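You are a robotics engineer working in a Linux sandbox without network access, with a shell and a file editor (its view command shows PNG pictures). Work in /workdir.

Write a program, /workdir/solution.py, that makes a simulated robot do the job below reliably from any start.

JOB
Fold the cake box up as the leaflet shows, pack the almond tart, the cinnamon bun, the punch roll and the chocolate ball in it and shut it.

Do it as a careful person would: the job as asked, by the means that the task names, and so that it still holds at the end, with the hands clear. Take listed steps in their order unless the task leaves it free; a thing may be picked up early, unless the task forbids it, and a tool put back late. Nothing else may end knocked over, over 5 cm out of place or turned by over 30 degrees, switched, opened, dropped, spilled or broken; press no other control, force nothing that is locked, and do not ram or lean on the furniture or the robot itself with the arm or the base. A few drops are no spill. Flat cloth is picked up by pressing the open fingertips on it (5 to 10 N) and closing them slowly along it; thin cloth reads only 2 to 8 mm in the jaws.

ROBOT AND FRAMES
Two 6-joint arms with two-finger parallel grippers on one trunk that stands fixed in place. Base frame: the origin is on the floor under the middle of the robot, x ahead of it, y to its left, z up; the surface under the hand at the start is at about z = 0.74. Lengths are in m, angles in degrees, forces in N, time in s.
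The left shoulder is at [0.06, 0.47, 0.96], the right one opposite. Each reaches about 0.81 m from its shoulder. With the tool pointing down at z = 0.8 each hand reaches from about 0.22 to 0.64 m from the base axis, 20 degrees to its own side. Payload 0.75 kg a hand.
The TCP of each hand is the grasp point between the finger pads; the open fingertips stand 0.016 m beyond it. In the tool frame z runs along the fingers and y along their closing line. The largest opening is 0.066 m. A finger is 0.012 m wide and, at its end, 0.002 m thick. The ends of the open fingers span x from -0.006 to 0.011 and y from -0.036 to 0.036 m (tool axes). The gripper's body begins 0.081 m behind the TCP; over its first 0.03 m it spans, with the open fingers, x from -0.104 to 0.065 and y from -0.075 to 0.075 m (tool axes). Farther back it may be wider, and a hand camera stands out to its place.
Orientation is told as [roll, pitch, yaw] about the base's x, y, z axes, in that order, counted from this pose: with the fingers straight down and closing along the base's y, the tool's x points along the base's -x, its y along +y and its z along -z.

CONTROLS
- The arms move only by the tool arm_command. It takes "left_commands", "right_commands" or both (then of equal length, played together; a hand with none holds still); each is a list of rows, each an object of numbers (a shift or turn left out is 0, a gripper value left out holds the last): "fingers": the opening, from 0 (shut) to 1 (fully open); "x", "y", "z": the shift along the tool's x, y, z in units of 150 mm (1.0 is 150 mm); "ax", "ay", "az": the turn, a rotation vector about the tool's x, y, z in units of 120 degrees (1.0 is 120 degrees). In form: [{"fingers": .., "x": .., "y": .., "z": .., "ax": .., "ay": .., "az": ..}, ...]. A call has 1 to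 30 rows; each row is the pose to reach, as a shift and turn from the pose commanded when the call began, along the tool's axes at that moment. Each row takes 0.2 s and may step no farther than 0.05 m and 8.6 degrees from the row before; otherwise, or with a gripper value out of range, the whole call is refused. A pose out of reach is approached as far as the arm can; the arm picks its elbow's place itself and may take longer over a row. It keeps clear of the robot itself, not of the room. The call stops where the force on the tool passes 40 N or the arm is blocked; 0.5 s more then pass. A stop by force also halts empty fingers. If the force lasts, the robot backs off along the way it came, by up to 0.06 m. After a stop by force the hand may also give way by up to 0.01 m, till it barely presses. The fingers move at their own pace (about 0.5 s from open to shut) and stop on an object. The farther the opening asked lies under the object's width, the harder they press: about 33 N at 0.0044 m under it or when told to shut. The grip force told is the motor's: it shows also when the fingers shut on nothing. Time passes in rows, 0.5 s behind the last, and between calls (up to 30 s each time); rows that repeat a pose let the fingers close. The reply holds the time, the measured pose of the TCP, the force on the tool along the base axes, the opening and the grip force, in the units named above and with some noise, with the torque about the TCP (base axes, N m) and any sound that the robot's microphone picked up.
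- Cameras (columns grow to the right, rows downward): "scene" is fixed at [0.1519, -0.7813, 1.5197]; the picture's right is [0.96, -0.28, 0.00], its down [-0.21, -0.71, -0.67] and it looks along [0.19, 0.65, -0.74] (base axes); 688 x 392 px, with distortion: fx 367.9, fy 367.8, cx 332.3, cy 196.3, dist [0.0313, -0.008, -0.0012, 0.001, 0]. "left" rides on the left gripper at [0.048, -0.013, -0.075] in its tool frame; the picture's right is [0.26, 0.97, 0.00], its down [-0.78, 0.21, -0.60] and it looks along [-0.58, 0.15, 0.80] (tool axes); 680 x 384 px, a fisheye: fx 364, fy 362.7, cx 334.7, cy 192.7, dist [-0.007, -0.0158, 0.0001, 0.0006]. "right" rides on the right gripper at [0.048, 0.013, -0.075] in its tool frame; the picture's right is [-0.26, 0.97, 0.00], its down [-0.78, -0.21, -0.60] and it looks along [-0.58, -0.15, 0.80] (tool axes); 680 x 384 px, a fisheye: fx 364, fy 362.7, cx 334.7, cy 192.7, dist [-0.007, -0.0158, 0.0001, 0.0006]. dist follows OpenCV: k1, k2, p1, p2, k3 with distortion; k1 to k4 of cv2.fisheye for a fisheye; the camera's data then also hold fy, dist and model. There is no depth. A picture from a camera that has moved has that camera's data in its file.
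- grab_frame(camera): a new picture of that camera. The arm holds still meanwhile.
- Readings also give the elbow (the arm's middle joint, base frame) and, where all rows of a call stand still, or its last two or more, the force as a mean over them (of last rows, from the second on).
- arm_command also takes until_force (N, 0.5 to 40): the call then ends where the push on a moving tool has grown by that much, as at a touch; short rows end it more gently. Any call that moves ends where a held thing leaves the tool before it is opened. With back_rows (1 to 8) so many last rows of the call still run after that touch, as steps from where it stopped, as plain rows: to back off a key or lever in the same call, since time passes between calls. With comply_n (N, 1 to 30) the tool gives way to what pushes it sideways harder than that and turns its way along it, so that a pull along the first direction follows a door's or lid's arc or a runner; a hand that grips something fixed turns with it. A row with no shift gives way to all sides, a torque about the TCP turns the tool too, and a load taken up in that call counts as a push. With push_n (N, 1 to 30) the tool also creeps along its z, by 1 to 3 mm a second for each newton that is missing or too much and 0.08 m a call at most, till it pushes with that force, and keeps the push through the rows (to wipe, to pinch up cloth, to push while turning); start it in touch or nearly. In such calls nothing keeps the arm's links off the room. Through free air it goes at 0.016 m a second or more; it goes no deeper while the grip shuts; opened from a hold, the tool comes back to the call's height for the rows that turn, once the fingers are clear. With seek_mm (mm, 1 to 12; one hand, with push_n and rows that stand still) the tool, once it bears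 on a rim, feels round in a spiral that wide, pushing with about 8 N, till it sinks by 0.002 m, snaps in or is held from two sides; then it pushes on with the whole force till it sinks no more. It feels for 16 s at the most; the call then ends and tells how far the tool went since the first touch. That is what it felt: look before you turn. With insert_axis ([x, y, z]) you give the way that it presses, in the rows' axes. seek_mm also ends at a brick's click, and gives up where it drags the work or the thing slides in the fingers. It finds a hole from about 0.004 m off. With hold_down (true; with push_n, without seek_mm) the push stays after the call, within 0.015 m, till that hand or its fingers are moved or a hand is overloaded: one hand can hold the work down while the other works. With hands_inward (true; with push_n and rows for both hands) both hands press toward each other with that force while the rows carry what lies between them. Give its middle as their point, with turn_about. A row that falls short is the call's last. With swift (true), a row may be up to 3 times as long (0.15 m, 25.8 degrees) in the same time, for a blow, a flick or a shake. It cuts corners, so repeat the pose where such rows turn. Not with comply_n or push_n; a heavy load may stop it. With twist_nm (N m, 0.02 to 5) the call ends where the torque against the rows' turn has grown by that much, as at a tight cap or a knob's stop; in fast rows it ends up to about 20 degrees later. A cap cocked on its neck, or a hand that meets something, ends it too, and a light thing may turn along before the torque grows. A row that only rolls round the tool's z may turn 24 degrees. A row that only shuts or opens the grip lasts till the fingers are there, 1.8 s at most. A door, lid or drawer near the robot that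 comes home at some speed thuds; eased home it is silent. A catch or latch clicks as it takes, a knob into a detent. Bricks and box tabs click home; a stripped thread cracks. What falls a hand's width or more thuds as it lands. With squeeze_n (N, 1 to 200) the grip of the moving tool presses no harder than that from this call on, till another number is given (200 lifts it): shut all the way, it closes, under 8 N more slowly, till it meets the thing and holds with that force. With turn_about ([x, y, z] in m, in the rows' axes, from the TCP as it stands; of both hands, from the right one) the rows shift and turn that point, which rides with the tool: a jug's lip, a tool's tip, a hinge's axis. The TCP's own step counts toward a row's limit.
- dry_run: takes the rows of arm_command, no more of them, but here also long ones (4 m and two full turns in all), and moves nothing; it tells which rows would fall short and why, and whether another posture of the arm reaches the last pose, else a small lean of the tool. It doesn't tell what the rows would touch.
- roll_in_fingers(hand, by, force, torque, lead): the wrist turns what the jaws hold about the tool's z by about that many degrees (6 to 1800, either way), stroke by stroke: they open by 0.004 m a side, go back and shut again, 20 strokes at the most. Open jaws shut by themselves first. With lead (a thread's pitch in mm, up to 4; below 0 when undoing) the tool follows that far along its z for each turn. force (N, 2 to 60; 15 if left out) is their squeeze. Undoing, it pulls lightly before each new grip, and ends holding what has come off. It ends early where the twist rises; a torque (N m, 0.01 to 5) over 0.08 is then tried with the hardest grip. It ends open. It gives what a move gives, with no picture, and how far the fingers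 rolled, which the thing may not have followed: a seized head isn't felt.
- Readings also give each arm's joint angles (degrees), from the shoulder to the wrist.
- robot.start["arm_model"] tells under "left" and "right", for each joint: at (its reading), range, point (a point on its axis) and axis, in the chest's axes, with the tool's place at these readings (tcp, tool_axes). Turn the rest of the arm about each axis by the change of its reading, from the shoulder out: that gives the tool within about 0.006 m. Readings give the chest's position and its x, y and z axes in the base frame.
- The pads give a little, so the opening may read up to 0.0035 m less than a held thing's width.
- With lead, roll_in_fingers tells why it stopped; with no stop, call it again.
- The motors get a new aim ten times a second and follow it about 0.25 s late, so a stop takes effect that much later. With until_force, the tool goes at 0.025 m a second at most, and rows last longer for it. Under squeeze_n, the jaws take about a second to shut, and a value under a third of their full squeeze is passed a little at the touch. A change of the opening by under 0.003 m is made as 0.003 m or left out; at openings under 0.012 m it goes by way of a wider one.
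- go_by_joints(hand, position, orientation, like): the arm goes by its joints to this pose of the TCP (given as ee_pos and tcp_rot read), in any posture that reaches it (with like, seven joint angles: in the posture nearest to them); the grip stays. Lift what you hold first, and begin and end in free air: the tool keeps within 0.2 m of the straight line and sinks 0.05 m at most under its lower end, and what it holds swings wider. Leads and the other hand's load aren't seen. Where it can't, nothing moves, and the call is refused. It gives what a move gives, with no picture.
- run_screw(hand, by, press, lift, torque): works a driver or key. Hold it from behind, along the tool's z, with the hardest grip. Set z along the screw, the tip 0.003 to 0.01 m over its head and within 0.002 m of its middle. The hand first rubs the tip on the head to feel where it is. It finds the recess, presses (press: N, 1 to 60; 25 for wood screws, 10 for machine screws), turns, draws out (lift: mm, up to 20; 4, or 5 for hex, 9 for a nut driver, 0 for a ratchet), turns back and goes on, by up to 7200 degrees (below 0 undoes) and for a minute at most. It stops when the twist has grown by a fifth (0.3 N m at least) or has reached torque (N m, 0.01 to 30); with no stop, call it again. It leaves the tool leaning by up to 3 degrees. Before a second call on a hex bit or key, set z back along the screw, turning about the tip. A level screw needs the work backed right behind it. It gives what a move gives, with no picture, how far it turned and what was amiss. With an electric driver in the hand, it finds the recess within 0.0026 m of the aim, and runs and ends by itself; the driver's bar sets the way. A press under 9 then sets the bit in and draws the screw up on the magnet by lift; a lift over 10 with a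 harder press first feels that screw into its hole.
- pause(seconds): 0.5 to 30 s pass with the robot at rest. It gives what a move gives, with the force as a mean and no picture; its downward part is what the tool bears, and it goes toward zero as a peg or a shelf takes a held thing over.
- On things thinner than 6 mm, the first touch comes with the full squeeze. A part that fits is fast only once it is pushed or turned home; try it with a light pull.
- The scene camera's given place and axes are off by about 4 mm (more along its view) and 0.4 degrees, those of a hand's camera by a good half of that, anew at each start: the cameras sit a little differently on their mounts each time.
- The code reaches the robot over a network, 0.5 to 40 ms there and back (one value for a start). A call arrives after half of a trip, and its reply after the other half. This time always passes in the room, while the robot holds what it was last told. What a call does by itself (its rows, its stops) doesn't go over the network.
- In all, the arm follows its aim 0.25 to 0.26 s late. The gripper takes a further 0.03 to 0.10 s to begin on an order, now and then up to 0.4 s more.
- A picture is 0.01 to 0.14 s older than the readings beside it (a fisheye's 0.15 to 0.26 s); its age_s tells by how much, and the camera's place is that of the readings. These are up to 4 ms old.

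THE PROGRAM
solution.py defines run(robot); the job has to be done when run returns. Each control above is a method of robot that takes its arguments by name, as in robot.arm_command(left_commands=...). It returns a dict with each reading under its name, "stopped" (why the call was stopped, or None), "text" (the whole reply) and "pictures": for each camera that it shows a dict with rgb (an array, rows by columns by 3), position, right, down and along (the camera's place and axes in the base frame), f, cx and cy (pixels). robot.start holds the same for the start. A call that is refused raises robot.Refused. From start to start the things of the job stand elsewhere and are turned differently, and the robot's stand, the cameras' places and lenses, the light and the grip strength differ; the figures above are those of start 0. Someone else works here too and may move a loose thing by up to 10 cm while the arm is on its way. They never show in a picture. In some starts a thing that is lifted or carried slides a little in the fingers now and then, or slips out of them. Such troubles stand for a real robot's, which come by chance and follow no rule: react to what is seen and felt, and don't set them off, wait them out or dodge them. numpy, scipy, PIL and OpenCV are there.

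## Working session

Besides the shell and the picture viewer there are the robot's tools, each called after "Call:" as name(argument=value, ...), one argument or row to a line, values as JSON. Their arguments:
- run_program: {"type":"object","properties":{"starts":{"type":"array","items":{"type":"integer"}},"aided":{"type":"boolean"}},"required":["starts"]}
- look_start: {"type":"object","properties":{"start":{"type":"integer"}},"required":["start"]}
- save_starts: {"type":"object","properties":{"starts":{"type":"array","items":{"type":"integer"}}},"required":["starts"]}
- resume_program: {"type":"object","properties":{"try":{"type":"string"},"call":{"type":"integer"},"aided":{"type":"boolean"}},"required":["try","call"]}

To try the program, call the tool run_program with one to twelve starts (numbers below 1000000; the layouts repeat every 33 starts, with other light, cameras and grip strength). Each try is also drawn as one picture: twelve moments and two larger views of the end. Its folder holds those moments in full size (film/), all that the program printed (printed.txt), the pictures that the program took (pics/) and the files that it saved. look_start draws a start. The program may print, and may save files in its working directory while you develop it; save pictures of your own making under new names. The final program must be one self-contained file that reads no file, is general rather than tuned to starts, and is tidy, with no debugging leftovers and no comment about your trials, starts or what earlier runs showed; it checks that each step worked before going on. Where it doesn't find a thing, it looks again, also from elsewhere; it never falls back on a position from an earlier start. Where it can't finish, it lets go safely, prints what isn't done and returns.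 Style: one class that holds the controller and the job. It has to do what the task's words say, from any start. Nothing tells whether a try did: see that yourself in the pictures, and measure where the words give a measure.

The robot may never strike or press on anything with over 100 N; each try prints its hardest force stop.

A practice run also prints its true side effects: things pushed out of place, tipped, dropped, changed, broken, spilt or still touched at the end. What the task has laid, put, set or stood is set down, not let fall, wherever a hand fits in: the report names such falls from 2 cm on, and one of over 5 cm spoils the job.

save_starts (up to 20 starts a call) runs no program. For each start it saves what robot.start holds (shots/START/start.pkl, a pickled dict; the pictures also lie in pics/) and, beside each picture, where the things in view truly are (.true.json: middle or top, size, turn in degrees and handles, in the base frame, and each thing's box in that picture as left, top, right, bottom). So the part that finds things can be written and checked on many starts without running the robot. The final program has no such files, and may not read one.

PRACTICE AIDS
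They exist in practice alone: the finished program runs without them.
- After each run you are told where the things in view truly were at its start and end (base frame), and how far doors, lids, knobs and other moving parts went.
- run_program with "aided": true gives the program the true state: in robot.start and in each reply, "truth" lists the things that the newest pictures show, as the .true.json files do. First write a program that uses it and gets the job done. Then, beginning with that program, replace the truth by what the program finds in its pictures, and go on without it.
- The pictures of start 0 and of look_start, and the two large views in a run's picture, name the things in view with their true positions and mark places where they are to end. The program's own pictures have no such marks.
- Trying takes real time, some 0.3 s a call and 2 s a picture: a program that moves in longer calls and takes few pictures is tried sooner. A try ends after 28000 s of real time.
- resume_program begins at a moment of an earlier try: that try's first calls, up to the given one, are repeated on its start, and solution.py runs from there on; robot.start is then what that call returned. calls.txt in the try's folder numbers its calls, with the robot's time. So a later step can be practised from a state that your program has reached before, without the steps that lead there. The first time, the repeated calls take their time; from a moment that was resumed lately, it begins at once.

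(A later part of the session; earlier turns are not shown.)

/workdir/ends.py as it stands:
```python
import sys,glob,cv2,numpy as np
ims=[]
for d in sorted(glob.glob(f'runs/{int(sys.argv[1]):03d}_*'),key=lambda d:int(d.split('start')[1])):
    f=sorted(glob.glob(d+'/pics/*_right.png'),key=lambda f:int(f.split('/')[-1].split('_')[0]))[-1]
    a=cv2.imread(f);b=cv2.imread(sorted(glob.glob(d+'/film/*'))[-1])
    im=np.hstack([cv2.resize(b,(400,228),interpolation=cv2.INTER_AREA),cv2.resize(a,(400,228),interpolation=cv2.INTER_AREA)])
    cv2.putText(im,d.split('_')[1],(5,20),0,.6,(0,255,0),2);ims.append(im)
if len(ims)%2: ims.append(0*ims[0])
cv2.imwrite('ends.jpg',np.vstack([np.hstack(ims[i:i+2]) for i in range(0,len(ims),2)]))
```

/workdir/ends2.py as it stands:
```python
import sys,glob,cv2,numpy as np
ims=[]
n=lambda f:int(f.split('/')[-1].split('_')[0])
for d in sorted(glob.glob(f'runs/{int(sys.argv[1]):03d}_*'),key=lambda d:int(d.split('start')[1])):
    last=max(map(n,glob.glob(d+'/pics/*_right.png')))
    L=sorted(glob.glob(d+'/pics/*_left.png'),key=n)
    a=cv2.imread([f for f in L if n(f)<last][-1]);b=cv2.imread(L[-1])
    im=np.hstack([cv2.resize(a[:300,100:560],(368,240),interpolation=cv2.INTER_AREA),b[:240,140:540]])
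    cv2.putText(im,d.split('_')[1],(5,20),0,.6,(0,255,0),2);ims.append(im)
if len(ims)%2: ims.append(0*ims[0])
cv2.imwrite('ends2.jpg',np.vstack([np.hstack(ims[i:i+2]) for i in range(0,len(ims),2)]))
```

Call:
run_program(
  starts=[252,253,255,256,257,258,259,260,262,263,287,299],
)

```text
start 252: the program ran to its end; ended at 1521 s after 1128 calls; force stops 0; side effects: none; picture: runs/111_start252/film.png
truly, at the start (base frame, m): cake box middle [0.373, -0.157, 0.741], turned -169.0 degrees; almond tart middle [0.363, 0.06, 0.752], turned -7.0 degrees; cake box inside top [0.373, -0.158, 0.742], turned -169.0 degrees; cinnamon bun middle [0.501, 0.266, 0.753], turned 31.0 degrees; punch roll middle [0.445, 0.139, 0.752], turned 136.0 degrees; chocolate ball middle [0.522, 0.012, 0.756], turned -107.0 degrees; cake box right side middle [0.266, -0.179, 0.741], turned to -0.0 degrees (shut 90.0, open 0.0); cake box front wall middle [0.351, -0.046, 0.741], turned to -0.0 degrees (shut 90.0, open 0.0); cake box right front ear middle [0.243, -0.067, 0.741], turned to -0.0 degrees (shut 90.0, open 0.0); cake box wall top middle [0.345, -0.018, 0.741], turned to -0.0 degrees (shut 90.0, open 0.0); cake box inner wall middle [0.34, 0.009, 0.741], turned to -0.0 degrees (shut 90.0, open 0.0); cake box back wall middle [0.395, -0.268, 0.741], turned to -0.0 degrees (shut 90.0, open 0.0); cake box left side middle [0.481, -0.136, 0.741], turned to -0.0 degrees (shut 90.0, open 0.0); cake box right back ear middle [0.288, -0.289, 0.741], turned to 0.0 degrees (shut 90.0, open 0.0); cake box left front ear middle [0.458, -0.024, 0.741], turned to -0.0 degrees (shut 90.0, open 0.0); cake box left back ear middle [0.502, -0.246, 0.741], turned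 to 0.0 degrees (shut 90.0, open 0.0)
truly, at the end (base frame, m): cake box inside top [0.354, 0.019, 0.742], turned -179.0 degrees; cake box wall top middle [0.352, 0.105, 0.793], turned to 86.4 degrees (shut 90.0, open 0.0); cake box front wall middle [0.352, 0.107, 0.767], turned to 89.5 degrees (shut 90.0, open 0.0); cake box lid flap middle [0.352, 0.099, 0.772], turned to 87.9 degrees (shut 90.0, open 0.0); cake box inner wall middle [0.352, 0.102, 0.768], turned to 92.8 degrees (shut 90.0, open 0.0); cake box back wall middle [0.355, -0.068, 0.767], turned to 87.7 degrees (shut 90.0, open 0.0)
truly, parts that move: cake box right side turns from 90 (shut) to 0 (open) degrees: -0 at the start, -0 to 153.6 on the way, 90.7 at the end; cake box front wall turns from 90 (shut) to 0 (open) degrees: -0 at the start, -0.1 to 91.1 on the way, 89.5 at the end; cake box right front ear turns from 90 (shut) to 0 (open) degrees: -0 at the start, -27.6 to 152.2 on the way, 89.6 at the end; cake box wall top turns from 90 (shut) to 0 (open) degrees: -0 at the start, -0 to 90.4 on the way, 86.4 at the end; cake box inner wall turns from 90 (shut) to 0 (open) degrees: -0 at the start, -0 to 128.9 on the way, 92.8 at the end; cake box back wall turns from 90 (shut) to 0 (open) degrees: -0 at the start, -3.1 to 90.5 on the way, 87.7 at the end; cake box left side turns from 90 (shut) to 0 (open) degrees: -0 at the start, -0 to 154.5 on the way, 89.7 at the end; cake box right back ear turns from 90 (shut) to 0 (open) degrees: 0 at the start, -27.7 to 172 on the way, 89.6 at the end

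start 253: the program ran to its end; ended at 1524 s after 1123 calls; force stops 1, the hardest at 43 N; side effects: none; picture: runs/111_start253/film.png
truly, at the start (base frame, m): cake box middle [0.339, -0.139, 0.741], turned 178.0 degrees; almond tart middle [0.408, 0.21, 0.752], turned 45.0 degrees; cake box inside top [0.339, -0.141, 0.742], turned 178.0 degrees; cinnamon bun middle [0.392, 0.116, 0.753], turned 1.0 degrees; punch roll middle [0.548, 0.107, 0.752], turned -37.0 degrees; chocolate ball middle [0.317, 0.177, 0.756], turned -91.0 degrees; cake box right side middle [0.229, -0.135, 0.741], turned to -0.0 degrees (shut 90.0, open 0.0); cake box right front ear middle [0.234, -0.022, 0.741], turned to -0.0 degrees (shut 90.0, open 0.0); cake box front wall middle [0.343, -0.026, 0.741], turned to -0.0 degrees (shut 90.0, open 0.0); cake box wall top middle [0.344, 0.002, 0.741], turned to -0.0 degrees (shut 90.0, open 0.0); cake box inner wall middle [0.345, 0.03, 0.741], turned to -0.0 degrees (shut 90.0, open 0.0); cake box right back ear middle [0.226, -0.248, 0.741], turned to 0.0 degrees (shut 90.0, open 0.0); cake box left side middle [0.448, -0.143, 0.741], turned to -0.0 degrees (shut 90.0, open 0.0); cake box left front ear middle [0.452, -0.029, 0.741], turned to -0.0 degrees (shut 90.0, open 0.0); cake box back wall middle [0.335, -0.252, 0.741], turned to -0.0 degrees (shut 90.0, open 0.0); cake box left back ear middle [0.444, -0.256, 0.741], turned to 0.0 degrees (shut 90.0, open 0.0)
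truly, at the end (base frame, m): cake box inside top [0.364, 0.018, 0.742], turned -179.0 degrees; cake box wall top middle [0.363, 0.104, 0.793], turned to 85.1 degrees (shut 90.0, open 0.0); cake box front wall middle [0.363, 0.106, 0.767], turned to 89.5 degrees (shut 90.0, open 0.0); cake box lid flap middle [0.363, 0.098, 0.773], turned to 88.0 degrees (shut 90.0, open 0.0); cake box inner wall middle [0.363, 0.101, 0.768], turned to 94.1 degrees (shut 90.0, open 0.0); cake box back wall middle [0.365, -0.069, 0.767], turned to 87.7 degrees (shut 90.0, open 0.0)
truly, parts that move: cake box right side turns from 90 (shut) to 0 (open) degrees: -0 at the start, -0 to 153.3 on the way, 89.9 at the end; cake box right front ear turns from 90 (shut) to 0 (open) degrees: -0 at the start, -26.7 to 155.2 on the way, 89.6 at the end; cake box front wall turns from 90 (shut) to 0 (open) degrees: -0 at the start, -0.1 to 90.7 on the way, 89.5 at the end; cake box wall top turns from 90 (shut) to 0 (open) degrees: -0 at the start, -2.8 to 89.9 on the way, 85.1 at the end; cake box inner wall turns from 90 (shut) to 0 (open) degrees: -0 at the start, -0.1 to 128.1 on the way, 94.1 at the end; cake box right back ear turns from 90 (shut) to 0 (open) degrees: 0 at the start, -27.1 to 172 on the way, 89.5 at the end; cake box left side turns from 90 (shut) to 0 (open) degrees: -0 at the start, -0 to 155.2 on the way, 89.8 at the end; cake box left front ear turns from 90 (shut) to 0 (open) degrees: -0 at the start, -32.1 to 155 on the way, 89.6 at the end

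start 255: the program ran to its end; ended at 1490 s after 1126 calls; force stops 0; side effects: none; picture: runs/111_start255/film.png
truly, at the start (base frame, m): cake box middle [0.452, -0.161, 0.741], turned 175.0 degrees; almond tart middle [0.332, 0.276, 0.752], turned 85.0 degrees; cake box inside top [0.452, -0.162, 0.742], turned 175.0 degrees; cinnamon bun middle [0.475, 0.135, 0.753], turned 3.0 degrees; punch roll middle [0.357, 0.163, 0.752], turned 149.0 degrees; chocolate ball middle [0.412, 0.229, 0.756], turned 78.0 degrees; cake box right front ear middle [0.354, -0.037, 0.741], turned to -0.0 degrees (shut 90.0, open 0.0); cake box right side middle [0.343, -0.151, 0.741], turned to -0.0 degrees (shut 90.0, open 0.0); cake box front wall middle [0.462, -0.048, 0.741], turned to -0.0 degrees (shut 90.0, open 0.0); cake box wall top middle [0.465, -0.02, 0.741], turned to -0.0 degrees (shut 90.0, open 0.0); cake box inner wall middle [0.467, 0.008, 0.741], turned to -0.0 degrees (shut 90.0, open 0.0); cake box right back ear middle [0.333, -0.263, 0.741], turned to 0.0 degrees (shut 90.0, open 0.0); cake box back wall middle [0.442, -0.273, 0.741], turned to -0.0 degrees (shut 90.0, open 0.0); cake box left front ear middle [0.571, -0.057, 0.741], turned to -0.0 degrees (shut 90.0, open 0.0); cake box left side middle [0.561, -0.171, 0.741], turned to -0.0 degrees (shut 90.0, open 0.0); cake box left back ear middle [0.551, -0.283, 0.741], turned to 0.0 degrees (shut 90.0, open 0.0)
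truly, at the end (base frame, m): cake box inside top [0.36, 0.014, 0.742], turned -179.0 degrees; cake box wall top middle [0.359, 0.1, 0.793], turned to 85.1 degrees (shut 90.0, open 0.0); cake box front wall middle [0.359, 0.103, 0.767], turned to 89.5 degrees (shut 90.0, open 0.0); cake box inner wall middle [0.359, 0.098, 0.768], turned to 94.0 degrees (shut 90.0, open 0.0); cake box lid flap middle [0.359, 0.094, 0.77], turned to 87.2 degrees (shut 90.0, open 0.0); cake box back wall middle [0.361, -0.073, 0.767], turned to 87.7 degrees (shut 90.0, open 0.0)
truly, parts that move: cake box right front ear turns from 90 (shut) to 0 (open) degrees: -0 at the start, -20.9 to 157.7 on the way, 89.6 at the end; cake box right side turns from 90 (shut) to 0 (open) degrees: -0 at the start, -0 to 151 on the way, 90.7 at the end; cake box front wall turns from 90 (shut) to 0 (open) degrees: -0 at the start, -0.1 to 91 on the way, 89.5 at the end; cake box wall top turns from 90 (shut) to 0 (open) degrees: -0 at the start, -2.7 to 89.9 on the way, 85.1 at the end; cake box inner wall turns from 90 (shut) to 0 (open) degrees: -0 at the start, -0 to 127.9 on the way, 94 at the end; cake box right back ear turns from 90 (shut) to 0 (open) degrees: 0 at the start, -21.2 to 172 on the way, 89.6 at the end; cake box back wall turns from 90 (shut) to 0 (open) degrees: -0 at the start, -2.8 to 90.5 on the way, 87.7 at the end; cake box left front ear turns from 90 (shut) to 0 (open) degrees: -0 at the start, -26.9 to 157.6 on the way, 89.6 at the end

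start 256: the program ran to its end; ended at 1514 s after 1088 calls; force stops 0; side effects: none; picture: runs/111_start256/film.png
truly, at the start (base frame, m): cake box middle [0.382, -0.135, 0.741], turned -169.0 degrees; almond tart middle [0.302, 0.163, 0.752], turned -117.0 degrees; cake box inside top [0.382, -0.136, 0.742], turned -169.0 degrees; cinnamon bun middle [0.551, 0.305, 0.753], turned -130.0 degrees; punch roll middle [0.598, 0.084, 0.752], turned -87.0 degrees; chocolate ball middle [0.475, 0.269, 0.756], turned -83.0 degrees; cake box inner wall middle [0.35, 0.031, 0.741], turned to -0.0 degrees (shut 90.0, open 0.0); cake box right front ear middle [0.253, -0.044, 0.741], turned to -0.0 degrees (shut 90.0, open 0.0); cake box wall top middle [0.355, 0.004, 0.741], turned to -0.0 degrees (shut 90.0, open 0.0); cake box left front ear middle [0.468, -0.002, 0.741], turned to -0.0 degrees (shut 90.0, open 0.0); cake box right side middle [0.275, -0.156, 0.741], turned to -0.0 degrees (shut 90.0, open 0.0); cake box front wall middle [0.36, -0.024, 0.741], turned to -0.0 degrees (shut 90.0, open 0.0); cake box right back ear middle [0.297, -0.266, 0.741], turned to 0.0 degrees (shut 90.0, open 0.0); cake box left side middle [0.49, -0.114, 0.741], turned to -0.0 degrees (shut 90.0, open 0.0); cake box back wall middle [0.404, -0.246, 0.741], turned to -0.0 degrees (shut 90.0, open 0.0); cake box left back ear middle [0.511, -0.224, 0.741], turned to 0.0 degrees (shut 90.0, open 0.0)
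truly, at the end (base frame, m): cake box inside top [0.356, 0.013, 0.742], turned -179.0 degrees; cake box wall top middle [0.355, 0.1, 0.793], turned to 86.0 degrees (shut 90.0, open 0.0); cake box front wall middle [0.355, 0.102, 0.767], turned to 89.5 degrees (shut 90.0, open 0.0); cake box lid flap middle [0.355, 0.093, 0.773], turned to 88.0 degrees (shut 90.0, open 0.0); cake box inner wall middle [0.355, 0.097, 0.768], turned to 93.2 degrees (shut 90.0, open 0.0); cake box back wall middle [0.358, -0.073, 0.767], turned to 87.7 degrees (shut 90.0, open 0.0)
truly, parts that move: cake box inner wall turns from 90 (shut) to 0 (open) degrees: -0 at the start, -0 to 126.1 on the way, 93.2 at the end; cake box right front ear turns from 90 (shut) to 0 (open) degrees: -0 at the start, -11.6 to 158.9 on the way, 89.6 at the end; cake box wall top turns from 90 (shut) to 0 (open) degrees: -0 at the start, -2.6 to 90.8 on the way, 86 at the end; cake box left front ear turns from 90 (shut) to 0 (open) degrees: -0 at the start, -29.3 to 161.3 on the way, 89.6 at the end; cake box right side turns from 90 (shut) to 0 (open) degrees: -0 at the start, -0 to 147.9 on the way, 90.5 at the end; cake box front wall turns from 90 (shut) to 0 (open) degrees: -0 at the start, -0.1 to 90.7 on the way, 89.5 at the end; cake box right back ear turns from 90 (shut) to 0 (open) degrees: 0 at the start, -12 to 172 on the way, 89.6 at the end; cake box left side turns from 90 (shut) to 0 (open) degrees: -0 at the start, -0 to 154.5 on the way, 89.2 at the end

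start 257: the program ran to its end; ended at 1484 s after 1056 calls; force stops 1, the hardest at 47 N; side effects: none; picture: runs/111_start257/film.png
truly, at the start (base frame, m): cake box middle [0.455, -0.099, 0.741], turned -179.0 degrees; almond tart middle [0.335, 0.232, 0.752], turned 108.0 degrees; cake box inside top [0.455, -0.1, 0.742], turned -179.0 degrees; cinnamon bun middle [0.503, 0.174, 0.753], turned 52.0 degrees; punch roll middle [0.437, 0.248, 0.752], turned -168.0 degrees; chocolate ball middle [0.527, 0.103, 0.757], turned -4.0 degrees; cake box right side middle [0.346, -0.101, 0.741], turned to -0.0 degrees (shut 90.0, open 0.0); cake box right front ear middle [0.344, 0.013, 0.741], turned to -0.0 degrees (shut 90.0, open 0.0); cake box right back ear middle [0.348, -0.213, 0.741], turned to 0.0 degrees (shut 90.0, open 0.0); cake box front wall middle [0.453, 0.015, 0.741], turned to -0.0 degrees (shut 90.0, open 0.0); cake box wall top middle [0.452, 0.043, 0.741], turned to -0.0 degrees (shut 90.0, open 0.0); cake box back wall middle [0.458, -0.212, 0.741], turned to 0.0 degrees (shut 90.0, open 0.0); cake box inner wall middle [0.452, 0.071, 0.741], turned to -0.0 degrees (shut 90.0, open 0.0); cake box left side middle [0.565, -0.096, 0.741], turned to 0.0 degrees (shut 90.0, open 0.0); cake box left front ear middle [0.562, 0.018, 0.741], turned to 0.0 degrees (shut 90.0, open 0.0); cake box right lid wing middle [0.359, -0.327, 0.741], turned to 0.0 degrees (shut 90.0, open 0.0)
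truly, at the end (base frame, m): cake box inside top [0.36, 0.015, 0.742], turned -179.0 degrees; cake box wall top middle [0.359, 0.101, 0.793], turned to 85.5 degrees (shut 90.0, open 0.0); cake box front wall middle [0.359, 0.104, 0.767], turned to 89.5 degrees (shut 90.0, open 0.0); cake box inner wall middle [0.359, 0.099, 0.768], turned to 93.7 degrees (shut 90.0, open 0.0); cake box lid flap middle [0.359, 0.095, 0.771], turned to 87.5 degrees (shut 90.0, open 0.0); cake box back wall middle [0.361, -0.072, 0.767], turned to 87.7 degrees (shut 90.0, open 0.0)
truly, parts that move: cake box right side turns from 90 (shut) to 0 (open) degrees: -0 at the start, -0 to 155.7 on the way, 89.8 at the end; cake box right front ear turns from 90 (shut) to 0 (open) degrees: -0 at the start, -34.5 to 158.3 on the way, 89.6 at the end; cake box right back ear turns from 90 (shut) to 0 (open) degrees: 0 at the start, -35 to 172 on the way, 89.5 at the end; cake box front wall turns from 90 (shut) to 0 (open) degrees: -0 at the start, -0.7 to 90.8 on the way, 89.5 at the end; cake box wall top turns from 90 (shut) to 0 (open) degrees: -0 at the start, -1.2 to 89.9 on the way, 85.5 at the end; cake box back wall turns from 90 (shut) to 0 (open) degrees: 0 at the start, -2.5 to 90.5 on the way, 87.7 at the end; cake box inner wall turns from 90 (shut) to 0 (open) degrees: -0 at the start, -0 to 128.8 on the way, 93.7 at the end; cake box left side turns from 90 (shut) to 0 (open) degrees: 0 at the start, 0 to 155 on the way, 89.9 at the end

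start 258: the program ran to its end; ended at 1547 s after 1155 calls; force stops 0; side effects: none; picture: runs/111_start258/film.png
truly, at the start (base frame, m): cake box middle [0.31, -0.11, 0.741], turned -177.0 degrees; almond tart middle [0.481, 0.09, 0.752], turned 113.0 degrees; cake box inside top [0.31, -0.111, 0.742], turned -177.0 degrees; cinnamon bun middle [0.551, 0.18, 0.753], turned -135.0 degrees; punch roll middle [0.388, 0.245, 0.752], turned -137.0 degrees; chocolate ball middle [0.575, -0.032, 0.756], turned 0.0 degrees; cake box left side middle [0.419, -0.105, 0.741], turned to -0.0 degrees (shut 90.0, open 0.0); cake box front wall middle [0.305, 0.003, 0.741], turned to -0.0 degrees (shut 90.0, open 0.0); cake box left front ear middle [0.414, 0.009, 0.741], turned to -0.0 degrees (shut 90.0, open 0.0); cake box back wall middle [0.315, -0.223, 0.741], turned to -0.0 degrees (shut 90.0, open 0.0); cake box wall top middle [0.304, 0.032, 0.741], turned to -0.0 degrees (shut 90.0, open 0.0); cake box inner wall middle [0.302, 0.06, 0.741], turned to -0.0 degrees (shut 90.0, open 0.0); cake box right side middle [0.2, -0.115, 0.741], turned to -0.0 degrees (shut 90.0, open 0.0); cake box left back ear middle [0.424, -0.217, 0.741], turned to 0.0 degrees (shut 90.0, open 0.0); cake box right front ear middle [0.196, -0.001, 0.741], turned to -0.0 degrees (shut 90.0, open 0.0); cake box right back ear middle [0.206, -0.227, 0.741], turned to 0.0 degrees (shut 90.0, open 0.0)
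truly, at the end (base frame, m): cake box inside top [0.355, 0.015, 0.742], turned -180.0 degrees; cake box wall top middle [0.355, 0.101, 0.793], turned to 86.0 degrees (shut 90.0, open 0.0); cake box front wall middle [0.355, 0.103, 0.767], turned to 89.5 degrees (shut 90.0, open 0.0); cake box lid flap middle [0.355, 0.095, 0.774], turned to 88.3 degrees (shut 90.0, open 0.0); cake box inner wall middle [0.355, 0.098, 0.768], turned to 93.2 degrees (shut 90.0, open 0.0); cake box back wall middle [0.356, -0.072, 0.767], turned to 87.7 degrees (shut 90.0, open 0.0)
truly, parts that move: cake box left side turns from 90 (shut) to 0 (open) degrees: -0 at the start, -0 to 153.9 on the way, 89.1 at the end; cake box front wall turns from 90 (shut) to 0 (open) degrees: -0 at the start, -3.2 to 92.2 on the way, 89.5 at the end; cake box left front ear turns from 90 (shut) to 0 (open) degrees: -0 at the start, -27.8 to 155.1 on the way, 89.6 at the end; cake box back wall turns from 90 (shut) to 0 (open) degrees: -0 at the start, -2.4 to 90.5 on the way, 87.7 at the end; cake box wall top turns from 90 (shut) to 0 (open) degrees: -0 at the start, -6 to 89.6 on the way, 86 at the end; cake box inner wall turns from 90 (shut) to 0 (open) degrees: -0 at the start, -0 to 128.7 on the way, 93.2 at the end; cake box right side turns from 90 (shut) to 0 (open) degrees: -0 at the start, -0 to 151.4 on the way, 90.7 at the end; cake box left back ear turns from 90 (shut) to 0 (open) degrees: 0 at the start, -28 to 172 on the way, 89.6 at the end

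start 259: the program ran to its end; ended at 1534 s after 1135 calls; force stops 0; side effects: none; picture: runs/111_start259/film.png
truly, at the start (base frame, m): cake box middle [0.349, -0.249, 0.741], turned 167.0 degrees; almond tart middle [0.412, 0.036, 0.752], turned 81.0 degrees; cake box inside top [0.349, -0.25, 0.742], turned 167.0 degrees; cinnamon bun middle [0.583, 0.078, 0.753], turned -101.0 degrees; punch roll middle [0.266, 0.167, 0.752], turned 53.0 degrees; chocolate ball middle [0.298, 0.084, 0.756], turned -142.0 degrees; cake box front wall middle [0.374, -0.138, 0.741], turned to -0.0 degrees (shut 90.0, open 0.0); cake box wall top middle [0.38, -0.111, 0.741], turned to -0.0 degrees (shut 90.0, open 0.0); cake box left side middle [0.456, -0.273, 0.741], turned to -0.0 degrees (shut 90.0, open 0.0); cake box right side middle [0.242, -0.225, 0.741], turned to -0.0 degrees (shut 90.0, open 0.0); cake box left front ear middle [0.481, -0.162, 0.741], turned to -0.0 degrees (shut 90.0, open 0.0); cake box inner wall middle [0.386, -0.083, 0.741], turned to -0.0 degrees (shut 90.0, open 0.0); cake box right front ear middle [0.267, -0.113, 0.741], turned to -0.0 degrees (shut 90.0, open 0.0); cake box back wall middle [0.324, -0.359, 0.741], turned to -0.0 degrees (shut 90.0, open 0.0); cake box left back ear middle [0.431, -0.382, 0.741], turned to 0.0 degrees (shut 90.0, open 0.0); cake box right back ear middle [0.218, -0.334, 0.741], turned to 0.0 degrees (shut 90.0, open 0.0)
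truly, at the end (base frame, m): cake box middle [0.363, 0.016, 0.741], turned -180.0 degrees; cake box inside top [0.363, 0.015, 0.742], turned -180.0 degrees; cake box wall top middle [0.362, 0.101, 0.793], turned to 84.4 degrees (shut 90.0, open 0.0); cake box right front ear middle [0.307, 0.1, 0.767], turned to 89.6 degrees (shut 90.0, open 0.0); cake box front wall middle [0.362, 0.103, 0.767], turned to 89.5 degrees (shut 90.0, open 0.0); cake box lid flap middle [0.362, 0.095, 0.773], turned to 88.3 degrees (shut 90.0, open 0.0); cake box inner wall middle [0.362, 0.098, 0.768], turned to 94.8 degrees (shut 90.0, open 0.0); cake box right back ear middle [0.307, -0.069, 0.767], turned to 89.7 degrees (shut 90.0, open 0.0); cake box back wall middle [0.363, -0.072, 0.767], turned to 87.8 degrees (shut 90.0, open 0.0)
truly, parts that move: cake box front wall turns from 90 (shut) to 0 (open) degrees: -0 at the start, -0.1 to 90.5 on the way, 89.5 at the end; cake box wall top turns from 90 (shut) to 0 (open) degrees: -0 at the start, -0 to 88.8 on the way, 84.4 at the end; cake box left side turns from 90 (shut) to 0 (open) degrees: -0 at the start, -0 to 155.5 on the way, 89.1 at the end; cake box right side turns from 90 (shut) to 0 (open) degrees: -0 at the start, -0 to 155.3 on the way, 89.1 at the end; cake box left front ear turns from 90 (shut) to 0 (open) degrees: -0 at the start, -32.6 to 161.6 on the way, 89.6 at the end; cake box inner wall turns from 90 (shut) to 0 (open) degrees: -0 at the start, -0 to 127.4 on the way, 94.8 at the end; cake box right front ear turns from 90 (shut) to 0 (open) degrees: -0 at the start, -31.9 to 159.3 on the way, 89.6 at the end; cake box back wall turns from 90 (shut) to 0 (open) degrees: -0 at the start, -2.8 to 90.5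 on the way, 87.8 at the end

start 260: the program ran to its end; ended at 1554 s after 1144 calls; force stops 0; side effects: none; picture: runs/111_start260/film.png
truly, at the start (base frame, m): cake box middle [0.393, -0.247, 0.741], turned -138.0 degrees; almond tart middle [0.36, 0.287, 0.752], turned 19.0 degrees; cake box inside top [0.394, -0.248, 0.742], turned -138.0 degrees; cinnamon bun middle [0.499, 0.107, 0.753], turned -168.0 degrees; punch roll middle [0.389, 0.065, 0.752], turned 123.0 degrees; chocolate ball middle [0.328, 0.191, 0.756], turned -5.0 degrees; cake box inner wall middle [0.28, -0.12, 0.741], turned to -0.0 degrees (shut 90.0, open 0.0); cake box wall top middle [0.298, -0.141, 0.741], turned to -0.0 degrees (shut 90.0, open 0.0); cake box front wall middle [0.317, -0.162, 0.741], turned to -0.0 degrees (shut 90.0, open 0.0); cake box left front ear middle [0.398, -0.089, 0.741], turned to -0.0 degrees (shut 90.0, open 0.0); cake box right front ear middle [0.236, -0.235, 0.741], turned to -0.0 degrees (shut 90.0, open 0.0); cake box left side middle [0.475, -0.173, 0.741], turned to -0.0 degrees (shut 90.0, open 0.0); cake box right side middle [0.312, -0.32, 0.741], turned to -0.0 degrees (shut 90.0, open 0.0)
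truly, at the end (base frame, m): cake box inside top [0.362, 0.012, 0.742], turned 180.0 degrees; cake box wall top middle [0.363, 0.098, 0.793], turned to 84.1 degrees (shut 90.0, open 0.0); cake box front wall middle [0.363, 0.1, 0.767], turned to 89.5 degrees (shut 90.0, open 0.0); cake box lid flap middle [0.363, 0.092, 0.774], turned to 88.3 degrees (shut 90.0, open 0.0); cake box inner wall middle [0.363, 0.095, 0.768], turned to 95.0 degrees (shut 90.0, open 0.0); cake box back wall middle [0.362, -0.075, 0.767], turned to 87.7 degrees (shut 90.0, open 0.0)
truly, parts that move: cake box inner wall turns from 90 (shut) to 0 (open) degrees: -0 at the start, -0.1 to 129.6 on the way, 95 at the end; cake box wall top turns from 90 (shut) to 0 (open) degrees: -0 at the start, -2.8 to 89 on the way, 84.1 at the end; cake box front wall turns from 90 (shut) to 0 (open) degrees: -0 at the start, -1.3 to 90.5 on the way, 89.5 at the end; cake box left front ear turns from 90 (shut) to 0 (open) degrees: -0 at the start, -32.7 to 149.9 on the way, 89.6 at the end; cake box right front ear turns from 90 (shut) to 0 (open) degrees: -0 at the start, -27.9 to 160.4 on the way, 89.6 at the end; cake box left side turns from 90 (shut) to 0 (open) degrees: -0 at the start, -0 to 155.6 on the way, 89.1 at the end; cake box right side turns from 90 (shut) to 0 (open) degrees: -0 at the start, -0 to 154.2 on the way, 90.2 at the end; cake box back wall turns from 90 (shut) to 0 (open) degrees: -0 at the start, -3.2 to 90.5 on the way, 87.7 at the end

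start 262: the program ran to its end; ended at 1561 s after 1198 calls; force stops 0; side effects: none; picture: runs/111_start262/film.png
truly, at the start (base frame, m): cake box middle [0.424, -0.147, 0.741], turned -171.0 degrees; almond tart middle [0.264, 0.127, 0.752], turned -43.0 degrees; cake box inside top [0.424, -0.148, 0.742], turned -171.0 degrees; cinnamon bun middle [0.423, 0.373, 0.753], turned 133.0 degrees; punch roll middle [0.431, 0.156, 0.752], turned 131.0 degrees; chocolate ball middle [0.539, 0.236, 0.756], turned -109.0 degrees; cake box right front ear middle [0.299, -0.051, 0.741], turned to -0.0 degrees (shut 90.0, open 0.0); cake box right side middle [0.315, -0.163, 0.741], turned to -0.0 degrees (shut 90.0, open 0.0); cake box front wall middle [0.407, -0.035, 0.741], turned to -0.0 degrees (shut 90.0, open 0.0); cake box wall top middle [0.403, -0.007, 0.741], turned to -0.0 degrees (shut 90.0, open 0.0); cake box inner wall middle [0.399, 0.02, 0.741], turned to -0.0 degrees (shut 90.0, open 0.0); cake box right back ear middle [0.332, -0.275, 0.741], turned to 0.0 degrees (shut 90.0, open 0.0); cake box left front ear middle [0.515, -0.018, 0.741], turned to -0.0 degrees (shut 90.0, open 0.0); cake box back wall middle [0.441, -0.259, 0.741], turned to -0.0 degrees (shut 90.0, open 0.0); cake box left side middle [0.532, -0.131, 0.741], turned to -0.0 degrees (shut 90.0, open 0.0); cake box left back ear middle [0.548, -0.242, 0.741], turned to 0.0 degrees (shut 90.0, open 0.0)
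truly, at the end (base frame, m): cake box middle [0.358, 0.017, 0.741], turned -180.0 degrees; cake box inside top [0.358, 0.016, 0.742], turned -180.0 degrees; cake box wall top middle [0.357, 0.102, 0.793], turned to 84.2 degrees (shut 90.0, open 0.0); cake box front wall middle [0.357, 0.104, 0.767], turned to 89.5 degrees (shut 90.0, open 0.0); cake box lid flap middle [0.358, 0.096, 0.775], turned to 88.6 degrees (shut 90.0, open 0.0); cake box right back ear middle [0.303, -0.068, 0.767], turned to 89.5 degrees (shut 90.0, open 0.0); cake box back wall middle [0.359, -0.071, 0.767], turned to 87.6 degrees (shut 90.0, open 0.0)
truly, parts that move: cake box right front ear turns from 90 (shut) to 0 (open) degrees: -0 at the start, -28.1 to 160.6 on the way, 89.6 at the end; cake box right side turns from 90 (shut) to 0 (open) degrees: -0 at the start, -0 to 154.1 on the way, 89.4 at the end; cake box front wall turns from 90 (shut) to 0 (open) degrees: -0 at the start, -0.1 to 90.5 on the way, 89.5 at the end; cake box wall top turns from 90 (shut) to 0 (open) degrees: -0 at the start, -0.6 to 89.3 on the way, 84.2 at the end; cake box inner wall turns from 90 (shut) to 0 (open) degrees: -0 at the start, -0 to 127.9 on the way, 95 at the end; cake box right back ear turns from 90 (shut) to 0 (open) degrees: 0 at the start, -28.3 to 172 on the way, 89.5 at the end; cake box left front ear turns from 90 (shut) to 0 (open) degrees: -0 at the start, -29.2 to 157.7 on the way, 89.6 at the end; cake box back wall turns from 90 (shut) to 0 (open) degrees: -0 at the start, -2.8 to 90.5 on the way, 87.6 at the end

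start 263: the program ran to its end; ended at 1484 s after 1065 calls; force stops 0; side effects: none; picture: runs/111_start263/film.png
truly, at the start (base frame, m): cake box middle [0.39, -0.216, 0.741], turned -164.0 degrees; almond tart middle [0.358, 0.042, 0.752], turned 168.0 degrees; cake box inside top [0.39, -0.217, 0.742], turned -164.0 degrees; cinnamon bun middle [0.464, 0.049, 0.753], turned -25.0 degrees; punch roll middle [0.397, 0.278, 0.752], turned -37.0 degrees; chocolate ball middle [0.435, 0.127, 0.756], turned 173.0 degrees; cake box front wall middle [0.359, -0.107, 0.741], turned to 0.0 degrees (shut 90.0, open 0.0); cake box wall top middle [0.351, -0.08, 0.741], turned to 0.0 degrees (shut 90.0, open 0.0); cake box left front ear middle [0.464, -0.076, 0.741], turned to -0.0 degrees (shut 90.0, open 0.0); cake box inner wall middle [0.343, -0.053, 0.741], turned to 0.0 degrees (shut 90.0, open 0.0); cake box left side middle [0.495, -0.185, 0.741], turned to -0.0 degrees (shut 90.0, open 0.0); cake box right front ear middle [0.254, -0.136, 0.741], turned to 0.0 degrees (shut 90.0, open 0.0); cake box right side middle [0.285, -0.246, 0.741], turned to -0.0 degrees (shut 90.0, open 0.0); cake box back wall middle [0.421, -0.325, 0.741], turned to -0.0 degrees (shut 90.0, open 0.0); cake box left back ear middle [0.526, -0.294, 0.741], turned to 0.0 degrees (shut 90.0, open 0.0); cake box right back ear middle [0.316, -0.354, 0.741], turned to 0.0 degrees (shut 90.0, open 0.0)
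truly, at the end (base frame, m): cake box middle [0.355, 0.019, 0.741], turned -179.0 degrees; cake box inside top [0.355, 0.017, 0.742], turned -179.0 degrees; cake box wall top middle [0.354, 0.104, 0.793], turned to 85.2 degrees (shut 90.0, open 0.0); cake box front wall middle [0.354, 0.106, 0.767], turned to 89.5 degrees (shut 90.0, open 0.0); cake box inner wall middle [0.354, 0.101, 0.768], turned to 94.0 degrees (shut 90.0, open 0.0); cake box lid flap middle [0.354, 0.097, 0.77], turned to 87.4 degrees (shut 90.0, open 0.0); cake box back wall middle [0.357, -0.07, 0.767], turned to 87.8 degrees (shut 90.0, open 0.0)
truly, parts that move: cake box front wall turns from 90 (shut) to 0 (open) degrees: 0 at the start, -4.2 to 90.5 on the way, 89.5 at the end; cake box wall top turns from 90 (shut) to 0 (open) degrees: 0 at the start, -7.2 to 89.8 on the way, 85.2 at the end; cake box left front ear turns from 90 (shut) to 0 (open) degrees: -0 at the start, -28.5 to 155.5 on the way, 89.6 at the end; cake box inner wall turns from 90 (shut) to 0 (open) degrees: 0 at the start, -0.1 to 124.8 on the way, 94 at the end; cake box left side turns from 90 (shut) to 0 (open) degrees: -0 at the start, -0 to 154.3 on the way, 89.2 at the end; cake box right front ear turns from 90 (shut) to 0 (open) degrees: 0 at the start, -35 to 157.8 on the way, 89.6 at the end; cake box right side turns from 90 (shut) to 0 (open) degrees: -0 at the start, -0 to 156.3 on the way, 89.9 at the end; cake box back wall turns from 90 (shut) to 0 (open) degrees: -0 at the start, -2.8 to 90.5 on the way, 87.8 at the end

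start 287: the program ran to its end; ended at 1451 s after 1055 calls; force stops 0; side effects: none; picture: runs/111_start287/film.png
truly, at the start (base frame, m): cake box middle [0.309, -0.1, 0.741], turned 127.0 degrees; almond tart middle [0.516, 0.062, 0.752], turned 40.0 degrees; cake box inside top [0.308, -0.101, 0.742], turned 127.0 degrees; cinnamon bun middle [0.685, 0.146, 0.753], turned -47.0 degrees; punch roll middle [0.557, 0.194, 0.752], turned -79.0 degrees; chocolate ball middle [0.599, 0.107, 0.756], turned 108.0 degrees; cake box right side middle [0.244, -0.013, 0.741], turned to -0.0 degrees (shut 90.0, open 0.0); cake box back wall middle [0.219, -0.168, 0.741], turned to -0.0 degrees (shut 90.0, open 0.0); cake box right back ear middle [0.154, -0.08, 0.741], turned to 0.0 degrees (shut 90.0, open 0.0); cake box front wall middle [0.4, -0.033, 0.741], turned to -0.0 degrees (shut 90.0, open 0.0); cake box right front ear middle [0.336, 0.055, 0.741], turned to -0.0 degrees (shut 90.0, open 0.0); cake box wall top middle [0.423, -0.016, 0.741], turned to -0.0 degrees (shut 90.0, open 0.0); cake box left side middle [0.375, -0.188, 0.741], turned to -0.0 degrees (shut 90.0, open 0.0); cake box inner wall middle [0.445, 0.001, 0.741], turned to -0.0 degrees (shut 90.0, open 0.0); cake box left back ear middle [0.284, -0.255, 0.741], turned to 0.0 degrees (shut 90.0, open 0.0); cake box left front ear middle [0.466, -0.12, 0.741], turned to -0.0 degrees (shut 90.0, open 0.0)
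truly, at the end (base frame, m): cake box inside top [0.398, 0.014, 0.742], turned 153.0 degrees; cake box leaflet middle [0.556, -0.344, 0.873], turned -145.0 degrees; cake box wall top middle [0.437, 0.091, 0.793], turned to 86.0 degrees (shut 90.0, open 0.0); cake box back wall middle [0.357, -0.063, 0.767], turned to 87.7 degrees (shut 90.0, open 0.0); cake box front wall middle [0.438, 0.093, 0.767], turned to 89.5 degrees (shut 90.0, open 0.0); cake box lid flap middle [0.434, 0.085, 0.772], turned to 87.9 degrees (shut 90.0, open 0.0); cake box inner wall middle [0.436, 0.088, 0.768], turned to 93.2 degrees (shut 90.0, open 0.0); cake box right lid wing middle [0.327, 0.05, 0.773], turned to 92.7 degrees (shut 90.0, open 0.0); cake box right side middle [0.324, 0.054, 0.767], turned to 89.2 degrees (shut 90.0, open 0.0)
truly, parts that move: cake box right side turns from 90 (shut) to 0 (open) degrees: -0 at the start, -0 to 153.5 on the way, 89.2 at the end; cake box back wall turns from 90 (shut) to 0 (open) degrees: -0 at the start, -2.3 to 90.5 on the way, 87.7 at the end; cake box right back ear turns from 90 (shut) to 0 (open) degrees: 0 at the start, -27.5 to 172 on the way, 89.5 at the end; cake box front wall turns from 90 (shut) to 0 (open) degrees: -0 at the start, -0.1 to 90.6 on the way, 89.5 at the end; cake box right front ear turns from 90 (shut) to 0 (open) degrees: -0 at the start, -27.2 to 159.4 on the way, 89.6 at the end; cake box wall top turns from 90 (shut) to 0 (open) degrees: -0 at the start, -0.1 to 89.1 on the way, 86 at the end; cake box left side turns from 90 (shut) to 0 (open) degrees: -0 at the start, -0 to 152.7 on the way, 90.7 at the end; cake box inner wall turns from 90 (shut) to 0 (open) degrees: -0 at the start, -0.1 to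 132.4 on the way, 93.2 at the end

start 299: the program ran to its end; ended at 1667 s after 1231 calls; force stops 0; side effects: none; picture: runs/111_start299/film.png
truly, at the start (base frame, m): cake box middle [0.383, -0.293, 0.741], turned 131.0 degrees; almond tart middle [0.511, -0.059, 0.752], turned -165.0 degrees; cake box inside top [0.383, -0.293, 0.742], turned 131.0 degrees; cinnamon bun middle [0.345, 0.038, 0.753], turned -76.0 degrees; punch roll middle [0.334, -0.075, 0.752], turned 93.0 degrees; chocolate ball middle [0.645, -0.131, 0.756], turned -16.0 degrees; cake box leaflet middle [0.525, -0.481, 0.873], turned -136.0 degrees; cake box left side middle [0.456, -0.375, 0.741], turned to -0.0 degrees (shut 90.0, open 0.0); cake box left back ear middle [0.371, -0.449, 0.741], turned to 0.0 degrees (shut 90.0, open 0.0); cake box left front ear middle [0.541, -0.3, 0.741], turned to -0.0 degrees (shut 90.0, open 0.0); cake box back wall middle [0.298, -0.367, 0.741], turned to -0.0 degrees (shut 90.0, open 0.0); cake box front wall middle [0.469, -0.218, 0.741], turned to -0.0 degrees (shut 90.0, open 0.0); cake box wall top middle [0.49, -0.199, 0.741], turned to -0.0 degrees (shut 90.0, open 0.0); cake box left lid wing middle [0.279, -0.517, 0.741], turned to 0.0 degrees (shut 90.0, open 0.0); cake box right front ear middle [0.397, -0.135, 0.741], turned to -0.0 degrees (shut 90.0, open 0.0); cake box right side middle [0.311, -0.21, 0.741], turned to -0.0 degrees (shut 90.0, open 0.0)
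truly, at the end (base frame, m): cake box middle [0.4, 0.015, 0.741], turned 154.0 degrees; cake box inside top [0.399, 0.014, 0.742], turned 154.0 degrees; cake box leaflet middle [0.525, -0.481, 0.873], turned -136.0 degrees; cake box wall top middle [0.437, 0.091, 0.793], turned to 87.0 degrees (shut 90.0, open 0.0); cake box front wall middle [0.438, 0.093, 0.767], turned to 89.5 degrees (shut 90.0, open 0.0); cake box lid flap middle [0.435, 0.086, 0.772], turned to 87.7 degrees (shut 90.0, open 0.0); cake box inner wall middle [0.436, 0.089, 0.768], turned to 92.2 degrees (shut 90.0, open 0.0); cake box back wall middle [0.361, -0.064, 0.767], turned to 87.7 degrees (shut 90.0, open 0.0); cake box right lid wing middle [0.329, 0.048, 0.773], turned to 94.8 degrees (shut 90.0, open 0.0); cake box right side middle [0.324, 0.052, 0.767], turned to 89.2 degrees (shut 90.0, open 0.0)
truly, parts that move: cake box left side turns from 90 (shut) to 0 (open) degrees: -0 at the start, -0 to 156.1 on the way, 90.4 at the end; cake box left back ear turns from 90 (shut) to 0 (open) degrees: 0 at the start, -36.7 to 172 on the way, 89.5 at the end; cake box left front ear turns from 90 (shut) to 0 (open) degrees: -0 at the start, -36 to 153.5 on the way, 89.6 at the end; cake box back wall turns from 90 (shut) to 0 (open) degrees: -0 at the start, -3.1 to 90.5 on the way, 87.7 at the end; cake box front wall turns from 90 (shut) to 0 (open) degrees: -0 at the start, -0.1 to 90.6 on the way, 89.5 at the end; cake box wall top turns from 90 (shut) to 0 (open) degrees: -0 at the start, -2.4 to 90.1 on the way, 87 at the end; cake box left lid wing turns from 90 (shut) to 0 (open) degrees: 0 at the start, 0 to 172 on the way, 92.4 at the end; cake box right front ear turns from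 90 (shut) to 0 (open) degrees: -0 at the start, -32.7 to 154.1 on the way, 89.6 at the end
```

```bash
cd /workdir && for d in runs/111_*; do echo "$d: $(cat $d/printed.txt | head -5) $(awk '{print $4}' $d/calls.txt | sort | uniq -c | sort -rn | tr '\n' ' ' | tr -s ' ')"; done; python3 ends2.py 111; python3 ends.py 111; grep -v -E "^[0-9]+ [0-9.]+ s [a-z_]+$" runs/109_*/calls.txt runs/110_*/calls.txt runs/111_*/calls.txt runs/105_start227/calls.txt | head -30; ls runs/111_start253
```

```text
runs/111_start252:   718 arm_command 169 go_by_joints 110 pause 110 grab_frame 21 dry_run 
runs/111_start253:   707 arm_command 169 go_by_joints 105 pause 105 grab_frame 37 dry_run 
runs/111_start255:   670 arm_command 183 go_by_joints 121 pause 121 grab_frame 31 dry_run 
runs/111_start256:   698 arm_command 163 go_by_joints 103 pause 103 grab_frame 21 dry_run 
runs/111_start257:   685 arm_command 161 go_by_joints 100 pause 100 grab_frame 10 dry_run 
runs/111_start258:   726 arm_command 182 go_by_joints 114 pause 114 grab_frame 19 dry_run 
runs/111_start259:   715 arm_command 167 go_by_joints 107 pause 107 grab_frame 39 dry_run 
runs/111_start260:   732 arm_command 172 go_by_joints 111 pause 111 grab_frame 18 dry_run 
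runs/111_start262:   698 arm_command 196 go_by_joints 131 pause 131 grab_frame 42 dry_run 
runs/111_start263:   698 arm_command 161 go_by_joints 103 pause 103 grab_frame 
runs/111_start287:   684 arm_command 161 go_by_joints 105 pause 105 grab_frame 
runs/111_start299:   795 arm_command 184 go_by_joints 119 pause 119 grab_frame 14 dry_run 
calls.txt
film
film.png
pics
printed.txt
solution.py
```

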